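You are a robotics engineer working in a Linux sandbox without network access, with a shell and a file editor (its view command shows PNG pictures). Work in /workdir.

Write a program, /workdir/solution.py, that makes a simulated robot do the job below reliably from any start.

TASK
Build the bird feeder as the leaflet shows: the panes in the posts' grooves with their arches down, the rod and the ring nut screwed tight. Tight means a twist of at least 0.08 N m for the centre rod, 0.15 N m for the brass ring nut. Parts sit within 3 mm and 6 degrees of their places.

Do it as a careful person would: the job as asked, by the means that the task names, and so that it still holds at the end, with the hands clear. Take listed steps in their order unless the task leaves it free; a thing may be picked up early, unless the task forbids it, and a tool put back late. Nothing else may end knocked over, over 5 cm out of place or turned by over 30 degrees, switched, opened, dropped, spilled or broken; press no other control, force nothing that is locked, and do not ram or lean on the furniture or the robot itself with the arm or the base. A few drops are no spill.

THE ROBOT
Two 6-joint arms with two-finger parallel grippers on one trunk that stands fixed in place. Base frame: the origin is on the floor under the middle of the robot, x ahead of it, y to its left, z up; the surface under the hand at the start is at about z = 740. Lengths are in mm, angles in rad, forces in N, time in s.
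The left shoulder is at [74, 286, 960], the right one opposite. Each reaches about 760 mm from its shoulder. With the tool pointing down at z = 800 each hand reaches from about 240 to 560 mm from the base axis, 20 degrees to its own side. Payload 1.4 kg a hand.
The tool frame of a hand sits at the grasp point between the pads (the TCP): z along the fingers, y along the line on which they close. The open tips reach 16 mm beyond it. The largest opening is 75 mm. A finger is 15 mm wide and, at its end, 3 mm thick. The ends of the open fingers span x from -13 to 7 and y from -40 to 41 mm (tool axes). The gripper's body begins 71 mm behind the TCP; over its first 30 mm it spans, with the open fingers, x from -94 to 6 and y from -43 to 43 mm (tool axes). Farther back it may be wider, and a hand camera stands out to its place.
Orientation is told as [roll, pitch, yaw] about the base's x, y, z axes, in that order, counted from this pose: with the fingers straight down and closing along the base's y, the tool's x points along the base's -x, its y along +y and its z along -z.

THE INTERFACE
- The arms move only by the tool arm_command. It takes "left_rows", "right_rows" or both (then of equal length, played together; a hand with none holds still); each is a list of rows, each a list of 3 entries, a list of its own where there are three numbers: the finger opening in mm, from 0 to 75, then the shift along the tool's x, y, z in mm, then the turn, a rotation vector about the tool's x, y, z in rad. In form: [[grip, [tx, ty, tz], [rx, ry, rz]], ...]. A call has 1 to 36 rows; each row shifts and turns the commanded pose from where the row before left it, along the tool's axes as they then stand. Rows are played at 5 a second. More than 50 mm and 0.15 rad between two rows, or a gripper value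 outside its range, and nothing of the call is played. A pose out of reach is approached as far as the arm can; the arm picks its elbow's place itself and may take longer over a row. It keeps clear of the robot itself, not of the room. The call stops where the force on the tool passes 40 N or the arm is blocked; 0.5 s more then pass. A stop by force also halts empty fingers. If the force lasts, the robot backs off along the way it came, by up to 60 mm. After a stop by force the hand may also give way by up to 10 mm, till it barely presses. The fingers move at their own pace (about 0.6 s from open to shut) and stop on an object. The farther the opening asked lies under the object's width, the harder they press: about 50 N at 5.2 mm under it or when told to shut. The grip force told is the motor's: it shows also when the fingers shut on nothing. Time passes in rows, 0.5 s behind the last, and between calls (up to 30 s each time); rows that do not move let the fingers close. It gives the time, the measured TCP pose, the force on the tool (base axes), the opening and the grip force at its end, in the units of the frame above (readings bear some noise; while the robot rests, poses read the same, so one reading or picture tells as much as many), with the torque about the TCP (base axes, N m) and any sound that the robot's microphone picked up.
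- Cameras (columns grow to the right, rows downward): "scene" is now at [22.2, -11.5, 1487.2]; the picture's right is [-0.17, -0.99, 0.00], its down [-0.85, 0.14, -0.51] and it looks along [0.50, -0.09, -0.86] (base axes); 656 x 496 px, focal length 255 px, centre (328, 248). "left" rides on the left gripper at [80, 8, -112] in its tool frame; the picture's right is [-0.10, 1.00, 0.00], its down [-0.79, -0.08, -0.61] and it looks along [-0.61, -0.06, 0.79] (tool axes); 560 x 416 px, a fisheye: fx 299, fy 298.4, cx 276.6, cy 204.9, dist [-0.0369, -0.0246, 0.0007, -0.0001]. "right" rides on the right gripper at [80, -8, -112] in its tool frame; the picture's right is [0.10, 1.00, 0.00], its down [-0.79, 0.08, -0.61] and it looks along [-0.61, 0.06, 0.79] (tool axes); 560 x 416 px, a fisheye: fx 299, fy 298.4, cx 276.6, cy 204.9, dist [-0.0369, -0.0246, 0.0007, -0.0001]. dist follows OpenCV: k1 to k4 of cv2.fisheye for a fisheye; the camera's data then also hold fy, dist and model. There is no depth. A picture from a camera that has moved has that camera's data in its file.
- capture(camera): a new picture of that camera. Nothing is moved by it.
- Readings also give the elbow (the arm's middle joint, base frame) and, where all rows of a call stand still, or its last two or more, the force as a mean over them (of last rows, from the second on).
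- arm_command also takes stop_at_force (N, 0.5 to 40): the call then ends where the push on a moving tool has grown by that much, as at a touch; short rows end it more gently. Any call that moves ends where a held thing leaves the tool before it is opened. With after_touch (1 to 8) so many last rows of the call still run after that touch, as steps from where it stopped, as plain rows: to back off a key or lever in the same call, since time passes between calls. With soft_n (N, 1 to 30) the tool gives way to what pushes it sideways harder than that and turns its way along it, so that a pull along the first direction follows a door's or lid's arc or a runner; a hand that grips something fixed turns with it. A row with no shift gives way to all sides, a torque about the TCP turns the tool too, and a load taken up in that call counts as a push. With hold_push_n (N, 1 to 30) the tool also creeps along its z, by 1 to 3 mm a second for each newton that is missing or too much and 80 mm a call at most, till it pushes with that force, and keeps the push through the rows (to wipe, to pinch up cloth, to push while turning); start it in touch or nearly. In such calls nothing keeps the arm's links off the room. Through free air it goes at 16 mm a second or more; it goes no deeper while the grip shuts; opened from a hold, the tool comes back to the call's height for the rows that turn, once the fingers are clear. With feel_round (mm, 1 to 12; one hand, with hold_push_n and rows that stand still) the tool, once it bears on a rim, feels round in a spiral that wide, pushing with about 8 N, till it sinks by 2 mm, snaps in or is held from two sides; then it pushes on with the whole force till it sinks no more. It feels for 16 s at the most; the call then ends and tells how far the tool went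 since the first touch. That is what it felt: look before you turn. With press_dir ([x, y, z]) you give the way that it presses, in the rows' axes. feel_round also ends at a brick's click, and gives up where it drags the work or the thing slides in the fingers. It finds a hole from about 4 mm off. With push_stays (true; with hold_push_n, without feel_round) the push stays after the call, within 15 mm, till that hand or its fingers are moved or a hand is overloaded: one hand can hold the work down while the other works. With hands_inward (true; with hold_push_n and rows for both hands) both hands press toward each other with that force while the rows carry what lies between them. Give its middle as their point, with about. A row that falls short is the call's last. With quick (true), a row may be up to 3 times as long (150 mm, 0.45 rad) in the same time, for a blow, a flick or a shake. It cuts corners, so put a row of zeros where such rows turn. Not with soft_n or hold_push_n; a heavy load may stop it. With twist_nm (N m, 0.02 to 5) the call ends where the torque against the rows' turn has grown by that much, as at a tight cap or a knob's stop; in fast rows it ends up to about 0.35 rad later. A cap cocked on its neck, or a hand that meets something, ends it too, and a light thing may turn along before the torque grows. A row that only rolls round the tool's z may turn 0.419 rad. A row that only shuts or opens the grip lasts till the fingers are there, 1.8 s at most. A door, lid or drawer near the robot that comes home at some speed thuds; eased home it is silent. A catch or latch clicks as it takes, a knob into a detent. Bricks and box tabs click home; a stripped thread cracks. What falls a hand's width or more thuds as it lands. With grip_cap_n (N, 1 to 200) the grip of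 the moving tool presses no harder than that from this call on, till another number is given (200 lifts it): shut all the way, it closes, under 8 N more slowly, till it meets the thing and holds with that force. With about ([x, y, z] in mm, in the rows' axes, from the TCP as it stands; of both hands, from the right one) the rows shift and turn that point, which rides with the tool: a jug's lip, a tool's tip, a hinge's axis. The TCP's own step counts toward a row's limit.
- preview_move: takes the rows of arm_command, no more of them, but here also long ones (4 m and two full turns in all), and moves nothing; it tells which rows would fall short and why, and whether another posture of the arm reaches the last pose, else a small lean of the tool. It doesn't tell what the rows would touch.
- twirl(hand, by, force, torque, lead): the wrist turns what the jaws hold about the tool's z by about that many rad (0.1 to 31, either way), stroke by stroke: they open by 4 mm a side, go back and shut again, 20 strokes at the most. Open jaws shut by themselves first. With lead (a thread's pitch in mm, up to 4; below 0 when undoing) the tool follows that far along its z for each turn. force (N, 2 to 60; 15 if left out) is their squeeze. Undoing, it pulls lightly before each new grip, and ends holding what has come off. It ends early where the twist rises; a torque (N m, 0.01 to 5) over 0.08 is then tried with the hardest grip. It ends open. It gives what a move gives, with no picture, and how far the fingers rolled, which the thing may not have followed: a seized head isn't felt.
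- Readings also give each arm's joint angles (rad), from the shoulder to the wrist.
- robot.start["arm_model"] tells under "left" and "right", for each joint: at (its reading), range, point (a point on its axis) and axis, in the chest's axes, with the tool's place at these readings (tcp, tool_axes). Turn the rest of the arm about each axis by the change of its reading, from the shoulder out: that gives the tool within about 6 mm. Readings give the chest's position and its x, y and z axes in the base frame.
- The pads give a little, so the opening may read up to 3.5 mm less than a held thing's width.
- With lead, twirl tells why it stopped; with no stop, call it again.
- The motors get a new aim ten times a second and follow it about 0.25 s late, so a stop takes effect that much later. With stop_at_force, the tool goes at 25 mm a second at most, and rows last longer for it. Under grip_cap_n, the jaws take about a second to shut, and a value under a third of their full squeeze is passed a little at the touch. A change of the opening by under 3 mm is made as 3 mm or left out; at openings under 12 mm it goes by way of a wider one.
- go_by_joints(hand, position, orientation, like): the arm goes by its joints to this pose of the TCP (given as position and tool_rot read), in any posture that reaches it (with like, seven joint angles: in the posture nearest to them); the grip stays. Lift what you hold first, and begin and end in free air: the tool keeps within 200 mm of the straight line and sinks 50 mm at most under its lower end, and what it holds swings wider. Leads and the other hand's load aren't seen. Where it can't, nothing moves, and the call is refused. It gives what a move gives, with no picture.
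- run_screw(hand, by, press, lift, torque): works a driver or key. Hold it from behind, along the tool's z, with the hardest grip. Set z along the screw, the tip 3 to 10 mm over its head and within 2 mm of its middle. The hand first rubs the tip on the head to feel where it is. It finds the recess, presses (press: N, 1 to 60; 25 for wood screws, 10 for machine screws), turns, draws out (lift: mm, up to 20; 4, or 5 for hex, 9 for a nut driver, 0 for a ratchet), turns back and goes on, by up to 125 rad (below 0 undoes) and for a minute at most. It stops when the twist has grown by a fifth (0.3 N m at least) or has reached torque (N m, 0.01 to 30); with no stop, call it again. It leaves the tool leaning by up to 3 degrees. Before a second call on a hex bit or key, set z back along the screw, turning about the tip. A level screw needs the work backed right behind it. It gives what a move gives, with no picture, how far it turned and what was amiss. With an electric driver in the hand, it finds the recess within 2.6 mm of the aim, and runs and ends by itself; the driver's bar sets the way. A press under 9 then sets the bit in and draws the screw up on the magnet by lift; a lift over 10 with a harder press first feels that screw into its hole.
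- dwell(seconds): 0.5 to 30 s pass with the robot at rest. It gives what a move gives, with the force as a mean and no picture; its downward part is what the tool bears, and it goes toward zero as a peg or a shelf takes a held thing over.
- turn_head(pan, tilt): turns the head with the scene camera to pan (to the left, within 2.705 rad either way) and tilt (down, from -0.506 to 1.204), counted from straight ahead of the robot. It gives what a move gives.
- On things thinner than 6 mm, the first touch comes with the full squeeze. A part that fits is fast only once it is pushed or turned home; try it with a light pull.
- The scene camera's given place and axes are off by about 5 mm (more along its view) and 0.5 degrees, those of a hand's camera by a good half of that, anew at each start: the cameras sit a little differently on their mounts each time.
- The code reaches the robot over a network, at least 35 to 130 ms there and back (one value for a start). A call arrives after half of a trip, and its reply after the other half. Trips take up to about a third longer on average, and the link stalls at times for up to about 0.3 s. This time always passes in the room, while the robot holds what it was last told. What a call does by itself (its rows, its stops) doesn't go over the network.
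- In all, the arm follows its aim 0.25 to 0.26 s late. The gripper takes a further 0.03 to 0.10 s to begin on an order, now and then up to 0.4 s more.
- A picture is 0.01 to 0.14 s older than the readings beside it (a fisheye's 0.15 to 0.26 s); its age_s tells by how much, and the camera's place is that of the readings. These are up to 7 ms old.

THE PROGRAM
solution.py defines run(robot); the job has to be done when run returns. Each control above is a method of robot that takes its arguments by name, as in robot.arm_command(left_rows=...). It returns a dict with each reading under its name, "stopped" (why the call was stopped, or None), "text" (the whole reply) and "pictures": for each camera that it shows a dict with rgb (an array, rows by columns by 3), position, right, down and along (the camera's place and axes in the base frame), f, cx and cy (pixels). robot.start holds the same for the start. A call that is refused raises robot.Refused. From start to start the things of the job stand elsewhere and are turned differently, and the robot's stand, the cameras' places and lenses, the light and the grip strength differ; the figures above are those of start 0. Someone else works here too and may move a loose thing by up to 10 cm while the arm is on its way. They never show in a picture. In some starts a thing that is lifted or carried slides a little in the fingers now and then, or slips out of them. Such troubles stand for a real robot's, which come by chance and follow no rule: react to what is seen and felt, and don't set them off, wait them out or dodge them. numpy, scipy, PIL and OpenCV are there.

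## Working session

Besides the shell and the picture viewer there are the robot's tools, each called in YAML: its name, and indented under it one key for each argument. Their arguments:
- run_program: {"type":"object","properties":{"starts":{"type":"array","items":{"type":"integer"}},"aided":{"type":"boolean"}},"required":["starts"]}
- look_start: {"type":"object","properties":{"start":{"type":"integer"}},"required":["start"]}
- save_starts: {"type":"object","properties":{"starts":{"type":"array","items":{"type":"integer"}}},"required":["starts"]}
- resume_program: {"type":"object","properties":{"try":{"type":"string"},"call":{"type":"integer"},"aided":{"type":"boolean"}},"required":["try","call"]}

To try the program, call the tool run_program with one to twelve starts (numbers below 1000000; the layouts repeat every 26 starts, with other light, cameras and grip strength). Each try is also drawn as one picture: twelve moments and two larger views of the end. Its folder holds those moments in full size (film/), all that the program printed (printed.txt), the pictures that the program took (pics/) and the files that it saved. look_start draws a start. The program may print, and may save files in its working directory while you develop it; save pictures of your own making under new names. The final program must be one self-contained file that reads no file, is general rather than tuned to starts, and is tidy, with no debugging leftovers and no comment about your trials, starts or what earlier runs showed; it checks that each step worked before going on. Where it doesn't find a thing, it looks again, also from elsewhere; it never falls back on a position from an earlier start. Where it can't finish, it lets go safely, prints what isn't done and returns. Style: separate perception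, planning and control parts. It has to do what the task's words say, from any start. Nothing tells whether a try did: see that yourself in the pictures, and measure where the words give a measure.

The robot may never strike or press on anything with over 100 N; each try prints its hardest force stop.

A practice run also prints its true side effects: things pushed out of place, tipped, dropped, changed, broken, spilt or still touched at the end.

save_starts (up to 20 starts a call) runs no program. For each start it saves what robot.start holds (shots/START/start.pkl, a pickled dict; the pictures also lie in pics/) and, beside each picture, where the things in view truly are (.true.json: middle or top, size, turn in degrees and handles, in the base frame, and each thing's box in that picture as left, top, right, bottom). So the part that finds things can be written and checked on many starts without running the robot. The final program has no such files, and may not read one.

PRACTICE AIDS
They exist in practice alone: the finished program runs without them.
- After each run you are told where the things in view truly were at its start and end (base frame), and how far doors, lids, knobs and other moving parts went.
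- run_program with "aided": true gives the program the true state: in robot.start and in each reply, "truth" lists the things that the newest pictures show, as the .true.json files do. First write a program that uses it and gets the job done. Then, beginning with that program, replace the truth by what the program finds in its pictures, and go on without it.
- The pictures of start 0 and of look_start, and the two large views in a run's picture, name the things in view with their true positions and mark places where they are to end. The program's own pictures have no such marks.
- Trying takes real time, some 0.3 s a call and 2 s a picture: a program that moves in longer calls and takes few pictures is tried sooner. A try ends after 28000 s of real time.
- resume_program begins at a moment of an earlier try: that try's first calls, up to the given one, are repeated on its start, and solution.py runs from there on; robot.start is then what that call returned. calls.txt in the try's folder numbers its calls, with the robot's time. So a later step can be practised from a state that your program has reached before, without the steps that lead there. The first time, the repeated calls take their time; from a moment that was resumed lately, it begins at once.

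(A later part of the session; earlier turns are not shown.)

```bash
cd /workdir; cat src/o_fit.py; cat src/k_site.py
```

```text
# ======================================================================================================================
# Control: fitting and screwing
# ======================================================================================================================

class Fitter:
    """Puts the thing that an arm holds into a seat, while the other hand's camera watches from the side.

    goal is the thing's pose in the seat, in the base's frame.
    """

    HOVER, MOST_BIAS = 2.5, vec(8, 8, 8, 0.04, 0.04, 0.04)
    RISES, WIND_UPS = (5, 12, 18, 18, 13, 8, 4, 1.5, 0), (0, 0, 1, 0.5, 0, 0, 0, 0, 0)
    TRIES = [(0, 0), (0, 0), (0, 1), (0, -1), (1, 0), (-1, 0)]
    JOSTLE, UNSEATED = vec(0.4, 0.4, 0, 0.001, 0.001, 0.03), vec(3, 3, 5, 0.08, 0.08, 0.08)

    def __init__(self, hands, arm, seat, goal):
        self.hands, self.world, self.driver = hands, hands.world, hands.driver
        self.arm, self.onlookers, self.thing, self.kind = arm, [arm], arm.held, arm.held.kind
        self.seat, self.goal, self.bias = seat, goal, np.zeros(6)
        self.mates = [mate for mate in self.world.of_kind(self.kind.mate)
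                      if mate.seat is not None and norm((mate.seat - goal)[:2, 3]) < 70]

    def place(self, height):
        """Where the thing should be at some height over its seat, given how its mates stand."""
        t = self.goal @ shift(0, 0, height)
        if not self.mates:
            return t
        drawn = np.array([mate.seat[:3, 3] - t[:3, 3] for mate in self.mates]) * (1, 1, 0)
        moves = np.array([(mate.t - mate.seat) @ (0, 0, min(t[2, 3] - FLOOR, mate.shape.high[2]), 1)
                          for mate in self.mates])[:, :3] * (1, 1, 0)
        return moved_by(spun(t, t[:3, 3], cross(drawn, moves)[:, 2].sum() / ((drawn ** 2).sum() + 1)), moves.mean(0))

    def tool(self, height):
        return self.world.base.world() @ self.place(height) @ step(self.bias) @ inv(self.thing.t)

    def height(self):
        return relative(self.thing, self.world.base)[2, 3] - self.goal[2, 3]

    def error(self, height):
        return offset(self.place(height), relative(self.thing, self.world.base))

    def miss(self, height, aside):
        """How far the thing is off its line, in units of its play."""
        error = self.error(height)
        across = np.abs(error[:2] - aside) + (0, self.kind.span * abs(error[5]))
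        return max((across / self.kind.play).max(), abs(error[2]) / 1.5)

    def take_in(self, view):
        if self.arm.held:
            self.world.measure_held(view, self.thing)
        for mate in self.mates:
            self.world.measure(view, mate)

    def sight(self):
        for arm in self.onlookers:
            self.take_in(self.hands.glance(arm)[0])

    def post_witness(self):
        """Sets the other hand's camera, if there is room, where it sees best what the hand's own sees worst."""
        world, arm, witness = self.world, self.arm, self.world.other(self.arm)
        entry = carry(world.base.world() @ self.goal, Z * (self.kind.catches[0] + self.kind.shape.low[2]))
        own = unit((entry - arm.camera.world()[:3, 3]) * (1, 1, 0) - 100 * arm.tool.world()[:3, 0] * (1, 1, 0))
        low = self.tool(self.kind.fall)
        lowered = [node for tool in (low, low @ shift(0, 0, -BACK_OFF)) for node in
                   arm_nodes(arm, arm.inverse(tool)[0], 60)]

        def wish(postures, sight):
            return travel(postures, witness.q) / 3000 + 1.5 * (sight @ own) ** 2 + 1.5 * np.abs(sight[:, 2] + 0.35)

        ignoring = [self.thing, world.base] + self.mates
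        for point, more in ((entry, []), (entry + 20 * Z, arm.fingers)):
            with contextlib.suppress(Trouble):
                distance = 170 + 0.5 * self.thing.shape.radius
                self.take_in(self.hands.look_at(witness, point, distance, ignoring + more, wish, lowered)[0])
                self.onlookers.append(witness)
                return
        self.hands.park(witness)

    def approach(self):
        self.hands.make_room(self.arm)
        postures, margins = self.arm.inverse([self.tool(self.kind.entry + LIFT * share) for share in (2.5, 2, 1.5, 1)])
        if margins[-1] < 0:
            raise Trouble("the seat is out of the %s arm's reach" % self.arm.name)
        self.driver.go(self.arm, postures[np.argmax(margins >= min(margins[-1], 0.04))])
        self.take_in(self.hands.glance(self.arm)[0])
        self.world.estimate.doubt(self.thing, 0.2 * World.SLIP, axes=inv(self.thing.t))
        self.post_witness()

    def align(self, height, aside):
        """Comes down to a height again and again, till the readings and then the pictures show the thing on its line."""
        for count in range(9):
            self.driver.sink(self.arm, [self.tool(height + rise) for rise in self.RISES], self.WIND_UPS)
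            if self.miss(height, aside) < 1 + 0.1 * count or count % 4 == 3:
                self.sight()
                if self.miss(height, aside) < 1.1 + 0.1 * count:
                    return
            error = self.error(height) - np.r_[aside, 0, 0, 0, 0]
            self.bias = np.clip(self.bias - (0.9 if count == 0 else 0.6) * error, -self.MOST_BIAS, self.MOST_BIAS)
        if self.miss(height, aside) > 4:
            raise Trouble("the %s doesn't come onto its line" % self.thing.name)

    def probe(self, catch):
        """Goes on down in short steps; tells whether the thing got past a height at which it may catch."""
        for depth in (1.5, 4.0) if self.kind.thread else (1.5, 4.0, 6.5):
            self.driver.sink(self.arm, [self.tool(catch - depth)])
            if self.height() > catch - depth + 2.6:
                return False
        return True

    def stir(self, catch, radius):
        """Slides the thing round in a small circle on what it has caught on; tells whether it then goes on down."""
        tool, middle = self.tool(catch - 4), self.thing.world()[:3, 3]
        swing = radius / max(self.kind.span, 30) if self.kind.span else 0.0
        tools = [moved_by(spun(tool, middle, swing * math.sin(2 * a)), radius * vec(math.cos(a), math.sin(a), 0))
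                 for a in np.linspace(0, 2 * PI, 13)]
        self.driver.follow(self.arm, self.arm.inverse([tool] + tools + [tool])[0], 1.5)
        self.driver.sink(self.arm, [self.tool(catch - 5)])
        return self.height() < catch - 2

    def get_past(self, catch):
        """Goes down past a height at which the thing may catch; tells whether it did."""
        if self.height() > catch + self.HOVER + 4:
            self.descend(catch + self.HOVER)
        return self.probe(catch) or (self.kind.mate is not POST and any(self.stir(catch, r) for r in (1.0, 1.8, 2.6)))

    def descend(self, height):
        """Goes down the line to a height, minding how far the thing is off it."""
        while self.height() > height + 1:
            before = self.height()
            goal = max(height, before - 30)
            self.driver.sink(self.arm, [self.tool(h) for h in np.linspace(before, goal, int((before - goal) / 6) + 2)[1:]])
            if self.height() > goal + 4:
                raise Trouble("the %s sticks on its way down" % self.thing.name)
            self.bias[:2] -= np.clip(0.6 * self.error(goal)[:2], -1, 1)
            if goal == height:
                return

    def run_in_grooves(self):
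        """Rocks a pane that has just entered, so that both posts take its edges, and sees halfway down that they did."""
        self.descend(POST_LENGTH - 10)
        tool, across = self.tool(POST_LENGTH - 10), self.thing.world()[:3, 1]
        self.driver.follow(self.arm, self.arm.inverse(moved_by(tool, np.outer((0, 2.2, -2.2, 1.5, -1.5, 0), across)))[0], 1.5)
        self.descend(45)
        views = [self.hands.glance(arm)[0] for arm in self.onlookers]
        for post in self.mates:
            axis = cross(Z, unit(post.t[:3, 3] - self.goal[:3, 3])) @ post.t[:3, :3]
            leaning = [post.t @ turn(axis * angle) for angle in (0.04, 0.06, 0.08)]
            if sum(self.world.rival(view, post, leaning)[0] for view in views) > 24:
                raise Trouble("the pane pushes a post aside")

    def lower(self):
        kind = self.kind
        self.descend(kind.hover + self.HOVER + self.RISES[0] + 10)
        for aside in self.TRIES:
            self.align(kind.hover + self.HOVER, 1.3 * kind.play * aside)
            if all(self.get_past(catch) for catch in kind.catches):
                if kind is PANE:
                    self.run_in_grooves()
                self.descend(kind.fall)
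                if not kind.fall:
                    self.driver.sink(self.arm, [self.tool(-2.5)])
                return
            self.world.estimate.doubt(self.thing, 0.05 * World.SLIP, axes=inv(self.thing.t))
            for mate in self.mates:
                self.world.estimate.doubt(mate, self.JOSTLE)
            self.driver.glide(self.arm, moved_by(self.arm.tool.world(), (kind.hover + 8 - self.height()) * Z), 8)
            self.sight()
        raise Trouble("the %s doesn't go in" % self.thing.name)

    def withdraw(self):
        """Takes the thing straight up and out again, if it is still held."""
        if self.arm.held:
            rise = max(self.kind.entry + LIFT - self.height(), 0)
            self.driver.glide(self.arm, moved_by(self.arm.tool.world(), rise * Z), 8)
            for mate in self.mates:
                self.world.estimate.doubt(mate, self.JOSTLE)
            if self.kind is ROD:
                self.sound()

    def sound(self):
        """Feels for the floor beside the stud with the rod's end, as pictures hardly show how far it has slid."""
        self.bias, aside = np.zeros(6), 18 * unit((self.arm.foot - self.thing.middle()) * (1, 1, 0))
        above = moved_by(self.tool(self.height() + LIFT), aside)
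        self.driver.glide(self.arm, moved_by(above, -aside), 8)
        self.driver.glide(self.arm, above, 8)
        for height in np.arange(self.height() - 4, -16, -4):
            self.driver.sink(self.arm, [moved_by(self.tool(height), aside)])
            if self.height() > height + 5:
                self.thing.t = self.thing.t @ shift(0, 0, -self.height())
                break
        self.driver.glide(self.arm, above, 8)

    def views(self):
        """Yields views of the thing: from where the cameras are, then from other sides."""
        for arm in self.onlookers[::-1]:
            yield self.hands.glance(arm)[0]
        with contextlib.suppress(Trouble):
            for view, _ in self.hands.look_round(self.arm, self.thing, [150 + self.kind.shape.radius] * 2):
                yield view

    def leave(self):
        """Lets go and sees whether the thing has come to sit in its seat."""
        world, thing, votes = self.world, self.thing, []
        self.arm.held = None
        world.stand(thing, world.base, self.goal, self.kind.entry, 0.008)
        self.hands.let_go(self.arm, self.arm.gap + 1)
        world.estimate.doubt(world.base, (0.4, 0.4, 0, 0, 0, 0.003))
        for mate in self.mates:
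            world.estimate.doubt(mate, self.JOSTLE)
        for view in self.views():
            too_high = world.rival(view, thing, moved_by(thing.t, np.outer((4, 7, 10), Z)))[0] > 15
            votes.append(-1 if too_high else int(world.measure(view, thing, 0.4)))
            self.take_in(view)
            if len(votes) >= len(self.onlookers) and sum(votes) > 0:
                break
        else:
            world.estimate.doubt(thing, self.UNSEATED)
            self.hands.find(thing, self.arm)
        if not world.sits(thing, self.seat):
            raise Trouble("the %s doesn't sit in its place" % thing.name)
        thing.seat = self.seat


class Screwer:
    """Screws a thing tight that a fitter has set on its thread; the fingers' squeeze limits the twist."""

    PITCH, PUSH = 1.1, vec(0, 0, -4)

    def __init__(self, hands, thing):
        self.hands, self.world, self.driver = hands, hands.world, hands.driver
        self.thing, self.thread, self.seat = thing, thing.kind.thread, SEATS[thing.kind][0]

    def on_thread(self):
        way, lean = self.world.misfit(self.thing, self.seat)
        return not self.world.holder(self.thing) and norm(way[:2]) < 5 and way[2] < self.thing.kind.entry and lean < 0.1

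    def start(self, t):
        """Makes a first stroke with the hold that brought the thing to pose t on the base, and lets go."""
        thing, world = self.thing, self.world
        arm = world.holder(thing)
        with contextlib.suppress(Trouble):
            self.hands.park(world.other(arm))
        tool = world.base.world() @ t @ inv(thing.t)
        postures = plan_stroke(room_for(world, arm), arm, thing, tool, arm.gap + LEAVE_GAP)
        self.driver.follow(arm, postures, 30, self.PUSH)
        self.driver.follow(arm, postures[[-1, -1]], 30)
        t = relative(thing, world.base)
        arm.held = None
        world.stand(thing, world.base, flat(0, 0, t[2, 3], yaw_of(t)), thing.kind.entry, 0.004)
        self.hands.let_go(arm, arm.gap + 1, TAKE_GAP)

    def centre(self, hold):
        """Sets the open fingers round the thing, after a look at it."""
        arm, thing = hold.arm, self.thing
        self.world.measure(self.hands.glance(arm)[0], thing)
        tool = moved_by(self.world.base.world() @ hold.grasp, (thing.t[2, 3] * Z))
        if norm((arm.tool.world() - tool)[:3, 3]) > 2:
            self.driver.glide_freely(arm, tool, 10)
        return tool

    def stroke(self, hold, postures):
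        """Turns the thing once and goes back; gives the twist that the wrist is relieved of as the fingers open.

        It shows both in the torque reading and in how far the wrist springs forward.
        """
        arm, driver = hold.arm, self.driver
        driver.grip(arm, 0)
        if abs(arm.gap - hold.width) > 4:
            self.hands.let_go(arm, hold.width, TURN_GAP)
            raise Trouble("the fingers shut to %.0f mm on the %s" % (arm.gap, self.thing.name))
        driver.follow(arm, postures, 49)
        wound, before = driver.twist(arm), arm.reading
        driver.grip(arm, hold.width + TURN_GAP)
        twist = (wound - driver.twist(arm) + offset(before, arm.reading)[5] * arm.STIFFNESS[5]) / 2
        driver.follow(arm, postures[::-1], 49)
        return twist

    def tight(self, twists):
        """Whether the thing is down and the last strokes' twist is enough; a mean of few readings has to be higher."""
        firm = any(len(twists) >= n and np.mean(twists[-n:]) > self.thread.twist + extra for n, extra in ((3, 0.03), (7, 0.01)))
        return firm and self.thing.t[2, 3] < self.seat[2, 3] + 1

    def tighten(self):
        world, thing = self.world, self.thing
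        hold = plan_screwing(world, thing)
        hold.grasp = turn(Z * yaw_of(thing.t)) @ hold.grasp
        arm, twists, turned = hold.arm, [], 0.0
        self.hands.make_room(arm)
        self.driver.grips[arm] = hold.width + TURN_GAP
        self.driver.go(arm, posture_for(arm, backed_off(arm, world.base.world() @ shift(*thing.t[:3, 3]) @ hold.grasp)))
        while not self.tight(twists):
            postures = plan_stroke(room_for(world, arm, [thing]), arm, thing, self.centre(hold), hold.width + TURN_GAP)
            if turned > 85 or len(postures) < 4:
                self.hands.let_go(arm, hold.width, TURN_GAP)
                raise Trouble("the %s doesn't get tight" % thing.name)
            twists.append(self.stroke(hold, postures))
            angle = STROKE_STEP * (len(postures) - 1)
            turned += angle
            height = max(thing.t[2, 3] - self.PITCH * angle / (2 * PI), self.seat[2, 3])
            thing.t = flat(*thing.t[:2, 3], height, yaw_of(thing.t) - angle)
            world.estimate.doubt(thing, (0, 0, 0.3, 0, 0, 0.2))
        self.hands.let_go(arm, hold.width, TURN_GAP)
        thing.seat = self.seat


# ======================================================================================================================
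# Planning: the place to build at
# ======================================================================================================================

def fixed_room(world):
    holders = world.of_kind(PERCH_BLOCK, *STOCK)
    return Room([thing for thing in world.things if any(map(thing.hangs_on, holders))] + world.zones + [world.plate])


def plan_site(world):
    """Where both arms reach all of the feeder: square to the robot, and as near to its middle as the holders allow."""
    quarters = round(yaw_of(world.base.t) / (PI / 2))
    sites = np.array([flat(336 if quarters % 2 else 322, y, TABLE, quarters * PI / 2) for y in range(0, 250, 5)])
    return sites[np.argmax(fixed_room(world).gaps(BASE.shape, sites) > 11)]


def sliding(a, b):
    """The poses that the base goes through from a to b."""
    way = offset(a, b)
    return np.array([between(a, b, share) for share in np.linspace(0, 1, int(norm(way[:3]) / 10 + abs(way[5]) * 15) + 2)])


def plan_slide(world, site):
    """The poses that the base goes through to a site, past the holders."""
    start, room, ways = world.base.t, fixed_room(world), []
    least = min(8, room.gaps(BASE.shape, start[None])[0] - 2)
    (x0, y0), (x1, y1) = start[:2, 3], site[:2, 3]
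    for x, y, turned in itertools.product(np.linspace(x0, x1, 4), (y0, (y0 + y1) / 2, *(max(y0, y1) + vec(15, 35, 60))),
                                          (0.3, 1.0)):
        via = flat(x, y, TABLE, yaw_of(start) + turned * wrap(yaw_of(site) - yaw_of(start)))
        ways.append(np.vstack([sliding(start, via), sliding(via, site)[1:]]))
    for way in [sliding(start, site)] + sorted(ways, key=len):
        if room.gaps(BASE.shape, way).min() > least:
            return way
    raise Trouble("no way for the base past the holders")


def swept_room(way):
    """The space that the base needs on its way and at its end."""
    around = zone_shape((-145, -115, 0), (145, 115, RIM))
    return Room([Node(t, None, BASE.shape) for t in way[::3]] + [Node(way[-1], None, around)])


def in_the_way(world, way):
    room, fixed = swept_room(way), fixed_room(world).nodes
    loose = [thing for thing in world.things if not thing.hangs_on(world.base) and thing not in fixed]
    now = Room([world.base])
    return [thing for thing in loose for t in [thing.world()[None]]
            if room.gaps(thing.shape, t)[0] < min(12, now.gaps(thing.shape, t)[0] - 2)]


def plan_drag(world, way):
    """The hold on the base's rim that takes it farthest along a way, and through how many of its poses."""
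    room, best = still_room(world, [world.base]), []
    grasps = all_grasps(BASE).reshape(-1, 4, 4)
    widths, along = np.tile(BASE.widths, 2), unit(way[-1, :3, 3] - way[0, :3, 3])
    lever = np.abs(cross((way[0] @ grasps)[:, :3, 3] - way[0, :3, 3], along)[:, 2])
    for arm in world.arms:
        costs = np.array([grasp_costs(arm, room, BASE, t, grasps, widths + TAKE_GAP, 0) for t in way[::2]])
        costs = np.maximum.accumulate(costs, 0)
        total = costs + np.tile(BASE.costs, 2) + lever / 60 + 6 * np.linspace(1, 0, len(costs))[:, None]
        if len(costs) > 1:
            total[0] = np.inf
        reached, i = cheapest(total)
        count = len(way) if reached == len(costs) - 1 else 2 * reached + 1
        best.append((total[reached, i], Hold(arm, grasps[i], widths[i]), count))
    if not np.isfinite(min(best, key=first)[0]):
        raise Trouble("no hold on the base")
    return min(best, key=first)[1:]
```

```bash
cd /workdir; cat src/d_vision.py; cat tmp/lost.py tmp/r4.py tmp/x8.py tmp/x7.py
```

```text
# ======================================================================================================================
# Perception: pictures, edges and the fitting of poses
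# ======================================================================================================================

class Node:
    """A pose that hangs on a parent's; with a shape it is a thing that can be seen and hit."""

    def __init__(self, t, parent=None, shape=None, name=""):
        self.t, self.parent, self.shape, self.name = t, parent, shape, name

    def world(self):
        return self.t if self.parent is None else self.parent.world() @ self.t

    def hangs_on(self, other):
        return self is other or (self.parent is not None and self.parent.hangs_on(other))


def relative(node, reference):
    """A node's pose in the frame of another, or of the room."""
    return node.world() if reference is None else inv(reference.world()) @ node.world()


def camera_pose(picture):
    u, _, vt = np.linalg.svd(np.stack([picture["right"], picture["down"], picture["along"]], 1))
    return pose(picture["position"], u @ vt)


class View:
    """One picture and the camera's node (x right, y down, z along)."""

    def __init__(self, picture, node):
        self.node = node
        self.rgb = picture["rgb"].astype(np.float32)
        self.focal = vec(picture["f"], picture.get("fy", picture["f"]))
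        self.centre = vec(picture["cx"], picture["cy"])
        self.dist = np.array(picture["dist"], float) if picture.get("model") == "fisheye" else None
        self.size = np.array(self.rgb.shape[1::-1])

    def _stretch(self, angle):
        a2, k = angle * angle, self.dist
        return 1 + a2 * (k[0] + a2 * (k[1] + a2 * (k[2] + a2 * k[3])))

    def pixels(self, c):
        """Where points, given in the camera's axes, show."""
        if self.dist is None:
            return c[..., :2] / np.maximum(c[..., 2:], 1e-3) * self.focal + self.centre
        r = np.hypot(c[..., :1], c[..., 1:2]) + 1e-9
        angle = np.minimum(np.arctan2(r, c[..., 2:]), 1.4)
        return c[..., :2] * (angle * self._stretch(angle) / r) * self.focal + self.centre

    def project(self, points):
        return self.pixels(carry(inv(self.node.world()), points))

    def rays(self, pixels):
        xy = (np.asarray(pixels, float) - self.centre) / self.focal
        depth = np.ones_like(xy[..., :1])
        if self.dist is not None:
            r = np.linalg.norm(xy, axis=-1, keepdims=True) + 1e-9
            angle = r
            for _ in range(10):
                angle = r / self._stretch(angle)
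            xy, depth = xy * np.sin(angle) / r, np.cos(angle)
        return unit(np.concatenate([xy, depth], -1)) @ self.node.world()[:3, :3].T

    def eye(self):
        return self.node.world()[:3, 3]

    def on_level(self, pixels, z):
        rays, eye = self.rays(pixels), self.eye()
        return eye + rays * (z - eye[2]) / np.minimum(rays[..., 2:], -1e-3)

    def inside(self, pixels, margin=4):
        within = ((pixels > margin) & (pixels < self.size - 1 - margin)).all(-1)
        if self.dist is not None:
            within &= np.linalg.norm((pixels - self.centre) / self.focal, axis=-1) < 0.9
        return within

    def sample(self, pixels):
        return cv2.remap(self.rgb, pixels.astype(np.float32), None, cv2.INTER_LINEAR, borderMode=cv2.BORDER_REPLICATE)


def likeness(rgb, colour):
    """A value that is higher on a thing of this colour than on what may lie behind it."""
    r, g, b = np.moveaxis(np.log(rgb + 12.0), -1, 0)
    if colour in ("wood", "copper"):
        return r - b
    if colour == "red":
        return 2 * (r - g)
    if colour == "green":
        return 2 * g - r - b - np.abs(r - b) * 0.5
    if colour == "glass":
        return 2 * (g - r) - 2 * np.maximum(b - g, 0)
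    if colour in ("yellow", "brass"):
        return (r + g) / 2 - b
    if colour == "blue":
        return b - r
    return -(r + g + b) / 3


class Trace:
    """The visible edge points of one thing in one view, and the edges that the picture has near them.

    An outline in front of something of the same colour counts as not visible.
    """

    def __init__(self, view, thing, others):
        self.view, self.thing = view, thing
        t, eye = thing.world(), view.eye()
        points, along, outward, off, kind = thing.shape.outline(carry(inv(t), eye))
        world = carry(t, points)
        pixels = view.project(world)
        tangent = view.project(world + along @ t[:3, :3].T) - pixels
        out = view.project(world + outward @ t[:3, :3].T) - pixels
        normal = unit(tangent[:, ::-1] * (1, -1))
        normal *= np.where((normal * out).sum(1) < 0, -1, 1)[:, None]
        scale = view.focal[0] / np.linalg.norm(world - eye, axis=1)
        keep = view.inside(pixels) & (np.linalg.norm(tangent, axis=1) > 0.25 * scale)
        lifted = world + unit(eye - world) * 1.2 + off @ t[:3, :3].T
        beyond = np.where(kind[:, None] == SKIN, eye + 3 * (world + outward @ t[:3, :3].T - eye), lifted)
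        for other in others:
            back = inv(other.world())
            ends = carry(back, (beyond if other.shape.colour == thing.shape.colour else lifted)[keep])
            if keep.any() and in_front(other.shape, carry(back, eye), ends):
                keep[keep] = ~other.shape.hides(carry(back, eye), ends, 0.0 if other is thing else 1.0)
        self.points, self.kind, self.normal, self.pixels = points[keep], kind[keep], normal[keep], pixels[keep]
        self.found, self.strength = self.pixels.copy(), np.zeros(len(self.points))

    def responses(self, reach):
        """How much each place on each point's normal, in half pixels, looks like that point's edge."""
        s = np.arange(-2 * reach - 6, 2 * reach + 7) / 2
        rgb = self.view.sample(self.pixels[:, None] + s[None, :, None] * self.normal[:, None])
        change = rgb[:, 4:-8] - rgb[:, 8:-4]
        contrast = np.sqrt((change ** 2).mean(2))
        like = likeness(rgb, self.thing.shape.colour)
        agrees = np.clip((like[:, 2:-10] - like[:, 10:-2]) / 0.2, 0, 1)
        lit = change[..., 0] if self.thing.shape.colour == "wood" else change.mean(2)
        kind = self.kind[:, None]
        slope = np.where(kind <= BRINK, np.maximum(lit, 0), contrast)
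        return s[6:-6], slope, slope / (slope + 15) * np.where(kind == SKIN, agrees, 1)

    def search(self, reach):
        if not len(self.points):
            return
        s, slope, score = self.responses(reach)
        peak = (slope[:, 1:-1] >= slope[:, :-2]) & (slope[:, 1:-1] > slope[:, 2:]) & (slope[:, 1:-1] > 5)
        score = score[:, 1:-1] * peak
        best = (score * np.exp(-0.7 * (s[1:-1] / reach) ** 2)).argmax(1)
        rows = np.arange(len(best))
        a, b, c = (slope[rows, best + k] for k in range(3))
        at = s[best + 1] + np.clip(0.25 * (a - c) / np.minimum(a - 2 * b + c, -1e-6), -0.25, 0.25)
        self.found = self.pixels + at[:, None] * self.normal
        self.strength = np.where(score[rows, best] > 0.2, score[rows, best], 0)

    def misfit(self):
        now = self.view.project(carry(self.thing.world(), self.points))
        return ((self.found - now) * self.normal).sum(1)

    def hits(self):
        return (np.abs(self.misfit()) < 1) & (self.strength > 0)

    def share(self):
        """The share of the visible edge points that have an edge at their place; a few points count for less."""
        return float(self.hits().sum()) / (len(self.points) + 6)

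    def fair_share(self):
        """That share with each direction counting alike, so that a long thing's ends tell as much as its sides."""
        weights = 1 / (8 + ((self.normal @ self.normal.T) ** 16).sum(1))
        return float(weights @ self.hits()) / (weights.sum() + 0.2)

    def gradient(self):
        """The world points and how their misfit falls as they move."""
        world = carry(self.thing.world(), self.points)
        moved = self.view.project(world[:, None] + np.vstack([np.zeros(3), 0.1 * np.eye(3)]))
        return world, ((moved[:, 1:] - moved[:, :1]) * self.normal[:, None]).sum(2) / 0.1


def in_front(shape, eye, points):
    """Whether a shape's bounding ball meets any line of sight."""
    sight = points - eye
    s = np.clip(sight @ (shape.middle - eye) / (sight ** 2).sum(1), 0, 1)
    return bool((np.linalg.norm(eye + s[:, None] * sight - shape.middle, axis=1) < shape.radius + 2).any())


class Belief:
    """What is known of a thing's pose beforehand: its present value, and the covariance in its own axes."""

    def __init__(self, thing, covariance):
        self.mean, self.covariance, self.weight = thing.t.copy(), covariance, np.linalg.inv(covariance)


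def adjust(traces, belief, tolerance, rounds):
    """Moves a thing till its edge points lie on the edges found in one or more views."""
    thing, traces = traces[0].thing, [trace for trace in traces if len(trace.points)]
    for _ in range(rounds if traces else 0):
        parts = [(trace.misfit(), trace.strength, *trace.gradient()) for trace in traces]
        (misfit, strength, world, gradient), t = map(np.concatenate, zip(*parts)), thing.world()
        weight = strength * np.maximum(1 - (misfit / tolerance) ** 2, 0) ** 2 / max(0.3 * tolerance, 0.5) ** 2
        jacobian = np.c_[gradient @ t[:3, :3], cross(world - t[:3, 3], gradient) @ t[:3, :3]]
        belief.covariance = np.linalg.inv(jacobian.T @ (jacobian * weight[:, None]) + belief.weight)
        pull = jacobian.T @ (weight * misfit) - belief.weight @ offset(belief.mean, thing.t)
        thing.t = thing.t @ step(belief.covariance @ pull)


def fit(view, thing, belief, others, reaches):
    """Fits a thing to a view, searching ever nearer; gives the last trace."""
    for reach in reaches:
        trace = Trace(view, thing, others)
        trace.search(reach)
        adjust([trace], belief, 1.2 * reach, 2)
        adjust([trace], belief, max(0.6 * reach, 1.3), 2)
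    return trace


def slide_into_place(view, thing, belief, others, reach, turns):
    """A first, coarse fit: the thing is moved by the slide and turn in the picture that lay it best on edges."""
    trace = Trace(view, thing, others)
    if len(trace.points) < 8:
        return
    swing = (trace.pixels - trace.pixels.mean(0))[:, ::-1] * (-1, 1)
    lever = (swing * trace.normal).sum(1)
    wide = int(1.42 * reach + np.abs(lever).max() * max(turns) + 2)
    score = cv2.blur(cv2.dilate(trace.responses(wide)[2].astype(np.float32), np.ones((1, 3), np.uint8)), (5, 1))
    slides = np.array(list(itertools.product(np.arange(-reach, reach + 0.1, max(1.0, reach / 14)), repeat=2)))
    rows = np.arange(0, len(lever), len(lever) // 300 + 1)
    totals = [score[rows, np.rint(2 * (slides @ trace.normal[rows].T + angle * lever[rows] + wide)).astype(int)].mean(1)
              for angle in turns] * (1 - 0.1 * (slides ** 2).sum(1) / reach ** 2)
    i, j = np.unravel_index(totals.argmax(), totals.shape)
    trace.found, trace.strength[:] = trace.pixels + slides[j] + turns[i] * swing, 100.0
    adjust([trace], belief, 4.0 * reach + 20, 3)
from cp import *
import functools
@functools.lru_cache(2)
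def logof(run): return load(run)
def drops(run):
    out=[]
    for l in open(f'/workdir/runs/{run}/dev.txt'):
        w=l.split()
        if 'DROP' in w: out.append((run,int(w[0]),w[w.index('DROP')+1],[]))
        if 'CHECKPOINT shot' in l and out: out[-1][3].append(int(w[0]))
    return out
def shots_of(d,count=9):
    run,n,name,cps=d; L=logof(run); shots=[]; 
    for c in cps[:count]:
        job=restore(f'{run}/cp{c:04d}.pkl'); W=job.world
        for t in W.things: t.shape=t.kind.shape
        _,kw,r,_=L[c]; v=W.view(kw['camera'],r['pictures'][kw['camera']])
        shots.append(Shot(W,v,job.lost))
    return job,shots
def show(shots,shape,t,half=110,scale=1.4,masks=True):
    ims=[]
    for s in shots:
        im=s.view.rgb[...,::-1].copy()
        if masks:
            seen=cv2.resize(s.seen.astype(np.uint8),tuple(s.view.size),interpolation=cv2.INTER_NEAREST)>0; im[~seen]*=.55
        im=cv2.resize(im.astype(np.uint8),None,fx=scale,fy=scale,interpolation=cv2.INTER_CUBIC)
        if masks:
            for u in s.spots: im[int(u[1]*scale),int(u[0]*scale)]=(255,0,255)
        d=Node(t,None,shape); tr=Trace(s.view,d,s.blinds+[d]); tr.search(2)
        for u,o in zip(tr.pixels,tr.hits()): cv2.circle(im,tuple(np.rint(((u+.5)*scale-.5)*16).astype(int)),12,(0,255,0) if o else (0,0,255),-1,cv2.LINE_AA,4)
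        if half:
            c=np.clip(np.rint(s.view.project(carry(t,shape.middle))-half).astype(int),0,s.view.size-2*half); c=(c*scale).astype(int); w=int(2*half*scale)-1
            im=im[c[1]:c[1]+w,c[0]:c[0]+w]
        else: im=cv2.resize(im,(308,229),interpolation=cv2.INTER_AREA)
        ims.append(np.ascontiguousarray(im[::-1,::-1]))
    return ims
if __name__=='__main__':
    rows=[]; half=int(os.environ.get('HALF',110))
    for a in sys.argv[1:]:
        run,n=a.split('/'); d=[x for x in drops(run) if x[1]==int(n)][0]
        job,shots=shots_of(d); th=job.lost
        r=recover(job.world,shots,th,job.rng); print(a,th.name,r[0],th.middle().round())
        ims=show(shots,th.shape,th.world(),half,154/half if half else 1.); cv2.putText(ims[0],a[4:],(3,14),0,.5,(255,255,255),1)
        rows+=(ims+[ims[0]*0]*5)[:5]
    grid(rows,5,'o.png')
from lost import *
from multiprocessing import Pool
def one(run):
    out=[]
    for d in drops(run):
        if len(d[3])<3 or (len(sys.argv)>2 and d[2] not in sys.argv[2:]): continue
        job,shots=shots_of(d); W=job.world; th=job.lost; s=f'{run[4:]}/{d[1]} {d[2]}'
        for k in (3,len(shots)):
            t0=time.process_time(); share,tr=recover(W,shots[:k],th,np.random.default_rng(1)); m=sorted([round(x[0]) for x in tr])[::-1]
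            s+=f' | {share:.2f} {th.middle().round().astype(int)} {th.t[2,:3].round(2)} {m[:3]}'
        out.append(' '.join(s.split()).replace('[ ','['))
    return '\n'.join(out)
if __name__=='__main__':
    for s in Pool(2).map(one,sorted(os.path.basename(p) for p in glob.glob(f'/workdir/runs/{sys.argv[1]}_start*'))): print(s)
def script(job,resumed):
    W,D,H=job.world,job.driver,job.hands
    job.insist(job.begin)
    rng=np.random.default_rng(int(W.base.t[0,3]*1000)%100000)
    kinds=[POST,PANE,PERCH,CUP,POST,PANE]+list(rng.permutation([ROD,CONE,FRAME,ROOF,WASHER,NUT])[:3])
    used=[]
    for kind in rng.permutation(kinds):
        try:
            things=[t for t in job.loose(kind) if t not in used]
            things=[t for t in things if t.middle()[0]<600]
            if not things: continue
            thing=things[0]; used.append(thing)
            arm=job.take(thing,[])
            room=room_for(W,arm); q=None
            for i in range(300):
                u=rng.random() if i%30==0 else u
                if u<.5: p=carry(W.base.world(),rng.uniform((-130,-100,0),(130,100,0)))
                elif u<.7: p=carry(W.of_kind(PERCH_BLOCK)[0].world(),rng.uniform((-90,-60,0),(90,60,0)))
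                else: p=rng.uniform((250,-250,740),(520,250,740))
                t=spun(thing.world(),thing.middle(),rng.uniform(-1,1))
                t=moved_by(t,p-thing.middle()+Z*(thing.shape.radius*.7+rng.uniform(20,130)))
                qq,m=arm.inverse(t@inv(thing.t))
                if m>.05 and room.clearance(arm,qq[None],arm.gap+20,load_of(arm))[0]>12: q=qq; break
            if q is None: job.empty_hands(); continue
            D.go(arm,q); W.lose(thing); D.grip(arm,min(arm.gap+20,75)); D.grips[arm]=75.
            log('DROP',thing.name,thing.middle().round())
            shots=[]; s=thing.shape.radius
            for view,marks in H.look_round(arm,thing,(220+s,220+s,190+s,160+s,160+s)):
                job.lost=thing; save(job,'shot '+thing.name)
                shots.append(Shot(W,view,thing))
                if len(shots) in (3,5):
                    t0=time.process_time(); share,trials=recover(W,shots,thing,job.rng)
                    log('RECOVER',round(share,2),thing.middle().round(),thing.t[2,:3].round(2),sorted([round(x[0]) for x in trials])[::-1][:4],round(time.process_time()-t0,1))
                    if share>.35: W.try_fit(view,thing)
            if share<=.35: W.forget(thing)
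        except Trouble as e:
            log('SKIP',e)
            for a in W.arms:
                if a.held: W.lose(a.held); D.grip(a,75)
def script(job,resumed):
    Job.TRIES=4
    if not resumed: return job.build()
    for kind in SEATS:
        while job.world.free_seats(kind): job.insist(job.install,kind)
```

```bash
cd /workdir; cat tmp/dev.py tmp/cp.py tmp/rec.py tmp/kin.py; cat src/a_geom.py | sed -n 1,160p | grep -n "^def \|^[A-Z]" ; cat build.py
```

```text
# ---- development tail: logging, overlays, checkpoints
import traceback,json,sys
LOG=open('dev.txt','w'); DEPTH=[0]; REC=[None]
def log(*a):
    r=REC[0]; print(f'{r.n:4d} {r.t:6.1f}',' '*DEPTH[0],*a,file=LOG,flush=True)
def short(x):
    if isinstance(x,(Arm,Thing,Kind)): return x.name
    if isinstance(x,Hold): return f'{x.arm.name}{x.grasp[:3,3].round()}z{x.grasp[:3,2].round(2)}'
    if isinstance(x,np.ndarray): return str(x[:3,3].round(1)) if x.shape==(4,4) else str(x.round(2)) if x.size<=6 else f'<{len(x)}>'
    if isinstance(x,(float,np.floating)): return f'{x:.2f}'
    if isinstance(x,(tuple,list)): return '('+','.join(map(short,x))+')'
    if isinstance(x,(int,str,bool,np.bool_,type(None))): return str(x)
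    return '.'
def traced(cls,name,after=None):
    f=getattr(cls,name)
    def g(self,*a,**k):
        log(name,*map(short,a)); DEPTH[0]+=1
        try: r=f(self,*a,**k)
        except Trouble as e:
            if not getattr(e,'told',0): log('TROUBLE',e); e.told=1
            raise
        finally: DEPTH[0]-=1
        if after: after(self,r,*a)
        return r
    setattr(cls,name,g)
os.makedirs('dv',exist_ok=True)
def flush_view():
    if not CUR: return
    im,n=CUR.pop(); cv2.imwrite(f'dv/{n:04d}.jpg',im,[cv2.IMWRITE_JPEG_QUALITY,88])
CUR=[]
_look=Driver.look
def look(self,name):
    flush_view(); v=_look(self,name); im=cv2.resize(v.rgb.astype(np.uint8)[:,:,::-1],None,fx=1.5,fy=1.5,interpolation=cv2.INTER_CUBIC); CUR.append((im,REC[0].n)); return v
Driver.look=look
_try=World.try_fit
def try_fit(self,view,thing,extra=0.,start=None):
    r=_try(self,view,thing,extra,start)
    if REC[0].n and not QUIET:
        old=thing.t; d=r.result[3]; thing.t=old@step(d); tr=Trace(view,thing,self.blinds()); tr.search(2)
        if r.count>(40 if thing.kind.shape.colour=='wood' else 0):
            log(f' fit{"+" if np.ndim(extra) else ""} {thing.name} {"S" if view.node is self.head_camera else "L" if view.node is self.left.camera else "R"} n{r.count} sh{r.share:.2f}/{r.fair:.2f} su{r.surprise:.0f} d{d[:3].round(1)}{(d[3:]*1000).round()}')
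        if CUR:
            for u,o in zip(tr.pixels,(np.abs(tr.misfit())<1)&(tr.strength>0)): cv2.circle(CUR[0][0],tuple(np.rint(((u+.5)*1.5-.5)*16).astype(int)),12,((0,255,0) if r.share>.45 else (0,255,255)) if o else (0,0,255),-1,cv2.LINE_AA,4)
        thing.t=old
    return r
World.try_fit=try_fit
QUIET=[]; _rival=World.rival
def rival(self,view,thing,poses):
    QUIET.append(1)
    try: r=_rival(self,view,thing,poses)
    finally: QUIET.pop()
    if r[0]>5: log(' rival',thing.name,round(r[0]),offset(thing.t,r[1]).round(2))
    return r
World.rival=rival
def globs():
    g={}
    for k,v in globals().items():
        if isinstance(v,Kind): g[id(v)]=(k,); g[id(v.shape)]=(k,'shape')
    for k,v in SEATS.items():
        for i,s in enumerate(v): g[id(s)]=(g[id(k)][0],i)
    return g
def save(job,tag):
    g=globs(); g[id(job.driver.robot)]=('robot',)
    class P(pickle.Pickler):
        def persistent_id(s,o):
            if isinstance(o,type) and o.__module__==Job.__module__: return ('cls',o.__name__)
            return g.get(id(o))
    r=job.driver.reply; job.driver.reply=None
    with open(f'cp{REC[0].n:04d}.pkl','wb') as f: P(f).dump(job)
    job.driver.reply=r; log('CHECKPOINT',tag)
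_insist=Job.insist
def insist(self,action,*a):
    _insist(self,action,*a); save(self,a[0].name if a else 'step')
Job.insist=insist
def upgrade(job):
    W=job.world; W.__dict__.setdefault('refuted',[]); W.plate.shape=plate_shape()
    for a in W.arms: a.__dict__.setdefault('pinch',a.gap)
    for t in W.things: t.__dict__.setdefault("astray",False)
    return job
def restore(path,robot):
    class U(pickle.Unpickler):
        def persistent_load(s,k):
            if k[0]=='robot': return robot
            if k[0]=='cls': return globals()[k[1]]
            o=globals()[k[0]]
            return o if len(k)==1 else o.shape if k[1]=='shape' else SEATS[o][k[1]]
    return U(open(path,'rb')).load()
def st(arm,d): return f'{arm.name} tcp{arm.tool.world()[:3,3].round(1)} gap{arm.gap:.1f}'
def err(s): h=s.height(); e=s.error(h); return f'h {h:.1f} err{e[:2].round(2)}{(e[3:]*1000).round()} bias{s.bias[:3].round(1)}'
for n in 'search find close_on take hand_over rake put_down drag let_go'.split(): traced(Hands,n)
for n in 'approach align probe stir descend run_in_grooves sound leave'.split(): traced(Fitter,n,lambda s,r,*a: log(' ->',short(r),err(s)))
for n in 'start tighten'.split(): traced(Screwer,n)
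_stroke=Screwer.stroke
def stroke(self,hold,postures):
    r=_stroke(self,hold,postures); log('stroke',len(postures),'twist',round(r,3),'base yaw',round(yaw_of(self.world.base.t),3),'z',round(self.thing.t[2,3]-self.seat[2,3],1)); return r
Screwer.stroke=stroke
for n in 'begin place_base bring install'.split(): traced(Job,n)
_glide=Driver.glide
def glide(self,arm,goal,*a,**k):
    _glide(self,arm,goal,*a,**k); t=arm.tool.world(); log(' glide off',(t[:3,3]-goal[:3,3]).round(1),(rotvec(t[:3,:3]@goal[:3,:3].T)*1000).round())
Driver.glide=glide
_grip=Driver.grip
def grip(self,arm,*a,**k):
    M=self.reply and self.reply[arm.name+'_moment']; w=arm.tool.world(); _grip(self,arm,*a,**k); log(' grip',short(a),st(arm,self),'F',self.reply[arm.name+'_grip_force'],'M',M and M[2],self.reply[arm.name+'_moment'][2],'spring',round(-rotvec(arm.tool.world()[:3,:3]@w[:3,:3].T)[2]*10,2))
Driver.grip=grip
def start_job(robot):
    REC[0]=robot=Recorder(robot)
    if robot.start.get('time',0)>0 or 'arm_model' not in robot.start:
        path,n=open('/workdir/tmp/resume.txt').read().split(); robot.n=int(n)
        return upgrade(restore(f'/workdir/runs/{path}/cp{int(n):04d}.pkl',robot)),True
    return Job(robot),False
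def run(robot):
    job,resumed=start_job(robot)
    try: script(job,resumed)
    except Exception:
        s=traceback.format_exc(); log(s); print(s.strip().splitlines()[-1],job.undone()[:1])
        try: save(job,'failed')
        except Exception: pass
    try: _insist(job,job.clear_hands)
    except Exception: s=traceback.format_exc(); log(s); print('clear:',s.strip().splitlines()[-1])
    flush_view(); r=REC[0]; print('calls',r.n,'sim',round(r.t),'wait',round(r.wait),'cpu',round(time.process_time()))
from lib import *
import lib,_all
def restore(path):
    class U(pickle.Unpickler):
        def persistent_load(s,k):
            if k[0]=='robot': return None
            if k[0]=='cls': return getattr(_all,k[1])
            o=getattr(_all,k[0])
            return o if len(k)==1 else o.shape if k[1]=='shape' else SEATS[o][k[1]]
    return U(open('/workdir/runs/'+path,'rb')).load()
def views(run,cp,first,pick):
    """yield (call, world, view) for chosen calls with the checkpoint's estimate; first = call number of log entry 0"""
    W=restore(f'{run}/cp{cp:04d}.pkl').world
    for i,(n,kw,r,tag) in enumerate(load(run)):
        if 'left_position' in r: W.read(r)
        if n=='capture' and i+first in pick: yield i+first,W,W.view(kw['camera'],r['pictures'][kw['camera']])
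def zoom(view,things,W,point,half=60,scale=5,marks=True):
    c=view.project(point); x0,y0=np.clip(np.rint(c-half).astype(int),0,view.size-2*half)
    im=cv2.resize(view.rgb[y0:y0+2*half,x0:x0+2*half,::-1].astype(np.uint8),None,fx=scale,fy=scale,interpolation=cv2.INTER_CUBIC)
    for t in things:
        for u in Trace(view,t,W.blinds()).pixels: cv2.circle(im,tuple(np.rint(((u-(x0,y0)+.5)*scale-.5)*16).astype(int)),16,(0,255,0),-1,cv2.LINE_AA,4)
    return np.ascontiguousarray(im[::-1,::-1])
# ---- development recorder
import pickle,time,os,zlib
np.set_printoptions(precision=2,suppress=True,linewidth=200)
class Recorder:
    def __init__(s,robot):
        s.r=robot; s.start=robot.start; s.Refused=robot.Refused; s.f=open('log.pkl','wb'); s.n=0; s.tag=''; s.t=0; s.wait=0
        s.put(('start',{},robot.start,''))
    def put(s,x):
        r=dict(x[2]); r['pictures']={k:{**p,'rgb':cv2.imencode('.png',p['rgb'])[1]} for k,p in r.get('pictures',{}).items()}
        pickle.dump((x[0],x[1],r,x[3]),s.f); s.f.flush()
    def __getattr__(s,name):
        def call(**kw):
            t=time.time(); r=getattr(s.r,name)(**kw); s.wait+=time.time()-t; s.n+=1; s.t=r.get('time',s.t); s.put((name,kw,r,s.tag)); return r
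        return call
"""kinematic harness: kin.py START [seed] -- runs the planning of the whole job with a perfect robot"""
from cp import *
import _all,json,os,traceback
from s3 import world_of
NAMES={'green perch':PERCH,'seed cone':CONE,'feeder base':BASE}
class Fake:
    class Refused(Exception): pass
LOG=[]; ROWS=[0]; WIDTH={}
def setq(arm,q,gap=None):
    arm.q=q.copy()
    if gap is not None: arm.gap=gap
    for j,a,x in zip(arm.joints,arm.axes,q): j.t=turn(a*x)
    for f,s in zip(arm.fingers,(1,-1)): f.t=shift(0,s*arm.gap/2,0)
def play(self,arm,postures,**o):
    q=arm.q
    for stop,_ in self._rows(arm,postures): q=np.clip(q,stop-self.DRAG,stop+self.DRAG); ROWS[0]+=1; self.aims[arm]=stop
    ROWS[0]+=3; setq(arm,q,self.grips[arm] or WIDTH.get(arm,0))
Driver.play=play
class V:
    def __init__(s,n): s.n=n
    def eye(s): return s.n.world()[:3,3]
Driver.look=lambda s,n: V((s.world.left if n=='left' else s.world.right).camera)
Driver.turn_head=lambda *a: None
def measure(s,view,thing,*a,**k):
    s.estimate.doubt(thing,(.1,.1,.1,.001,.001,.001),True); return True
World.rival=lambda s,v,t,p:(0,t.t)
World.measure=measure; World.measure_held=measure; World.unsure=lambda s,n,r=None: math.sqrt(s.estimate.covariance[s.estimate.slots[n],s.estimate.slots[n]][0,0])
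World.take_bearings=lambda s,v,a: [t for t in s.of_kind(BASE) if measure(s,v,t)]
_all.rediscover=lambda w,v,t: measure(w,v,t)
_co=Hands.close_on
def close_on(s,hold,thing): WIDTH[hold.arm]=hold.width-1; _co(s,hold,thing)
Hands.close_on=close_on
def tighten(s):
    s.thing.t=s.seat.copy(); hold=plan_screwing(s.world,s.thing); s.thing.seat=s.seat; s.hands.make_room(hold.arm)
    s.driver.go(hold.arm,posture_for(hold.arm,backed_off(hold.arm,s.thing.world()@hold.grasp)))
Screwer.tighten=tighten
Hands.search=lambda s,k: True
if os.path.exists('kinx.py'): exec(open('kinx.py').read())
def tr(cls,n,tag):
    f=getattr(cls,n)
    def g(s,*a):
        LOG.append(tag(s,*a)); return f(s,*a)
    setattr(cls,n,g)
tr(Hands,'take',lambda s,h,t:' '+t.name[:4]+h.arm.name[0].upper()); tr(Hands,'hand_over',lambda *a:'>'); tr(Hands,'put_down',lambda *a:'v'); tr(Hands,'rake',lambda *a:' rake'); tr(Hands,'drag',lambda *a:' drag')
_lo=Fitter.lower
def lower(s):
    if len(s.onlookers)<2: LOG.append('(blind)')
    _lo(s)
Fitter.lower=lower
def insist(self,action,*a):
    for i in range(2):
        try: return action(*a)
        except Trouble as e: LOG.append(' [%s@%s]'%(e,'/'.join(f.name for f in traceback.extract_tb(e.__traceback__)[2:] if f.name not in ('g','go','plan_route','lower','close_on')))); last=e
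    raise last
Job.insist=insist
def job_of(s):
    cps=sorted(glob.glob(f'/workdir/runs/02[05]_start{s}/cp002[0-7].pkl')+glob.glob(f'/workdir/runs/009_start{s}/cp0021.pkl'))
    if cps:
        job=restore(cps[-1].split('runs/')[1]); W=job.world; W.__dict__.setdefault('refuted',[]); W.plate.shape=plate_shape()
        for a in W.arms: a.__dict__.setdefault('pinch',0)
    else:
        r=Fake(); r.start=pickle.load(open(f'/workdir/shots/{s}/start.pkl','rb')); job=Job(r); W=job.world
        survey(W,W.view('scene',r.start['pictures']['scene']),vec(500,0,740),1000,2.5)
        T=json.load(open(f'/workdir/shots/{s}/pics/000_scene.true.json'))['things']
        for k in missing(W):
            for t in T:
                if k.name in t['name'] and not any(norm(o.middle()[:2]-t['centre'][:2])<25 for o in W.of_kind(k)) and len(W.of_kind(k))<WANTED[k]:
                    th=Thing(k,pose()); rest=k.rests[0][0]; p=flat(0,0,TABLE,np.radians(t['yaw']))@rest
                    p[:2,3]+=np.array(t['centre'][:2])-carry(p,k.shape.middle)[:2]; W.things.append(th); W.lay(th,p,1,.01)
    for th in W.of_kind(CONE,CUP):
        if th.t[2,2]<.9: W.lay(th,flat(*th.middle()[:2],TABLE,0),1,.01)
    job.driver.robot=Fake(); return job
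if __name__=='__main__':
  seed=int(os.environ.get('SEED',0))
  for s in map(int,sys.argv[1:]):
    LOG.clear(); ROWS[0]=0; t0=time.process_time(); job=job_of(s); W=job.world; job.rng=job.hands.rng=np.random.default_rng(seed); miss=[k.name for k in missing(W)]
    try:
        job.insist(job.place_base); LOG.append(' site%s'%np.r_[W.base.t[:2,3],np.degrees(yaw_of(W.base.t))].round())
        for kind in SEATS:
            while len(W.free_seats(kind))>len(SEATS[kind])-len(W.of_kind(kind)): job.insist(job.install,kind)
        job.clear_hands(); res='OK'
    except Trouble as e: res='FAIL'
    except Exception: res='CRASH'; traceback.print_exc()
    if res!='OK':
        from top import topview
        cv2.imwrite(f'/tmp/kin{s}.png',topview(W,arms=True,label=str(s)))
    print(s,res,miss or '',''.join(LOG),'| sim %d cpu %d'%(ROWS[0]/5,time.process_time()-t0),flush=True)
3:The file has five parts: geometry, the shapes of the things, perception, planning, and control with the job's steps.
4:Lengths are in mm, angles in rad; a pose is a 4 x 4 matrix.
27:X, Y, Z = np.eye(3)
28:PI = math.pi
29:TABLE = 740.0
30:TOOL_DOWN = np.diag([-1.0, 1.0, -1.0])
33:def vec(*values):
37:def norm(v):
41:def unit(v):
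46:def cross(a, b):
52:def wrap(angle, period=2 * PI):
56:def rot(v):
61:def rotvec(r):
70:def pose(p=(0, 0, 0), r=None):
78:def shift(x, y, z):
82:def turn(v):
86:def flat(x, y, z, yaw):
90:def spun(t, pivot, yaw):
95:def moved_by(t, shifts):
103:def turned_by(t, turns, pivot):
110:def yaw_of(t):
114:def inv(t):
118:def inv_all(ts):
126:def carry(t, points):
130:def step(v):
135:def offset(a, b):
141:def adjoint(t):
149:def between(a, b, share):
154:def angle_between(a, b):
158:def rotation_onto(a, b):
import glob,sys
src=''.join(open(f).read() for f in sorted(glob.glob('/workdir/src/[a-z]_*.py')))
for f in sys.argv[1:]: src+='\n\n'+open(f).read()
compile(src,'solution.py','exec')
open('/workdir/solution.py','w').write(src)
```

```bash
cd /workdir/runs; for d in 02[3456]_start*; do grep -n -B12 "lost its load" $d/dev.txt | grep -v " fit\|glide off" | tail -4 | sed "s/^/$d: /" | cut -c1-170; done | head -70; cat ../tmp/lg.sh
```

```text
#!/bin/bash
# lg.sh RUN FROM TO [extra exclude]
awk -v a=$2 -v b=$3 '$1+0>=a && $1+0<=b' /workdir/runs/$1/dev.txt | grep -v "fit \(post rack\|pane rack\|perch block\|rod block\)\|glide off" | grep -v "${4:-XXXX}" | sed -E 's/^ *([0-9]+) +[0-9.]+ +/\1 /; s/ +/ /g; s/\[ /[/g; s/\.( |\])/\1/g' | cut -c1-120
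```

```bash
cd /workdir/runs; grep -h "TROUBLE" 02[3456]_start*/dev.txt | sed -E 's/^ *[0-9]+ +[0-9.]+ +//' | sort | uniq -c | sort -rn | head -40; ls | tr '\n' ' ' | cut -c1-1500; cat 026_start13/printed.txt | head
```

```text
      8 TROUBLE no free place for the perch
      7 TROUBLE the fingers shut to 0 mm on the perch
      5 TROUBLE no way to the seat for the perch
      4 TROUBLE the perch is out of reach
      4 TROUBLE the pane is out of reach
      4 TROUBLE the frame doesn't go in
      4 TROUBLE no way to the seat for the pane
      4 TROUBLE no way for the base past the holders
      4 TROUBLE no free place for the post
      4 TROUBLE no free place for the frame
      3 TROUBLE the roof is out of reach
      3 TROUBLE the rod doesn't get tight
      3 TROUBLE the post wasn't seen in front of the fingers
      3 TROUBLE the perch sticks on its way down
      3 TROUBLE the nut wasn't seen in front of the fingers
      2 TROUBLE the perch wasn't seen in front of the fingers
      2 TROUBLE the pane sticks on its way down
      2 TROUBLE the fingers shut to 5 mm on the nut
      2 TROUBLE the cup is out of reach
      1 TROUBLE the rod wasn't seen in front of the fingers
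      1 TROUBLE the rod sticks on its way down
      1 TROUBLE the rod doesn't come onto its line
      1 TROUBLE the right arm stopped: stopped in row 5 (right hand): the held thing left the tool; the commanded pose is now the measured one
      1 TROUBLE the right arm stopped: stopped in row 4 (right hand): the held thing left the tool; the commanded pose is now the measured one
      1 TROUBLE the right arm stopped: stopped in row 14 (right hand): the held thing left the tool; the commanded pose is now the measured one
      1 TROUBLE the post sticks on its way down
      1 TROUBLE the pane doesn't go in
      1 TROUBLE the pane doesn't come onto its line
      1 TROUBLE the left arm stopped: stopped in row 9 (left hand): the held thing left the tool; the commanded pose is now the measured one
      1 TROUBLE the left arm stopped: stopped in row 6 (left hand): the held thing left the tool; the commanded pose is now the measured one
      1 TROUBLE the left arm stopped: stopped in row 11 (left hand): the held thing left the tool; the commanded pose is now the measured one
      1 TROUBLE the fingers shut to 4 mm on the perch
      1 TROUBLE the fingers shut to 32 mm on the nut
      1 TROUBLE the cup wasn't seen in front of the fingers
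      1 TROUBLE the cup doesn't sit in its place
      1 TROUBLE no clear way for the left arm
002_start1 003_start1 004_start1 005_start13 005_start17 005_start9 006_start1 007_start1 007_start18 008_start0 008_start1 008_start8 009_start0 009_start1 009_start8 010_start0 011_start0 012_start0 013_start0 014_start0 015_start0 016_start0 017_start0 018_start0 019_start0 020_start10 020_start12 020_start16 020_start17 020_start3 020_start5 020_start7 020_start9 021_start0 022_start0 023_start0 024_start0 025_start1 025_start10 025_start11 025_start12 025_start2 025_start3 025_start4 025_start5 025_start6 025_start7 025_start8 025_start9 026_start13 026_start14 026_start15 026_start16 026_start17 026_start18 026_start19 026_start28 026_start29 026_start36 026_start37 026_start38 027_start1 027_start2 027_start3 027_start4 027_start5 027_start6 
IndexError: index -1 is out of bounds for axis 0 with size 0 ['1 x nut']
calls 821 sim 1589 wait 2210 cpu 134
```

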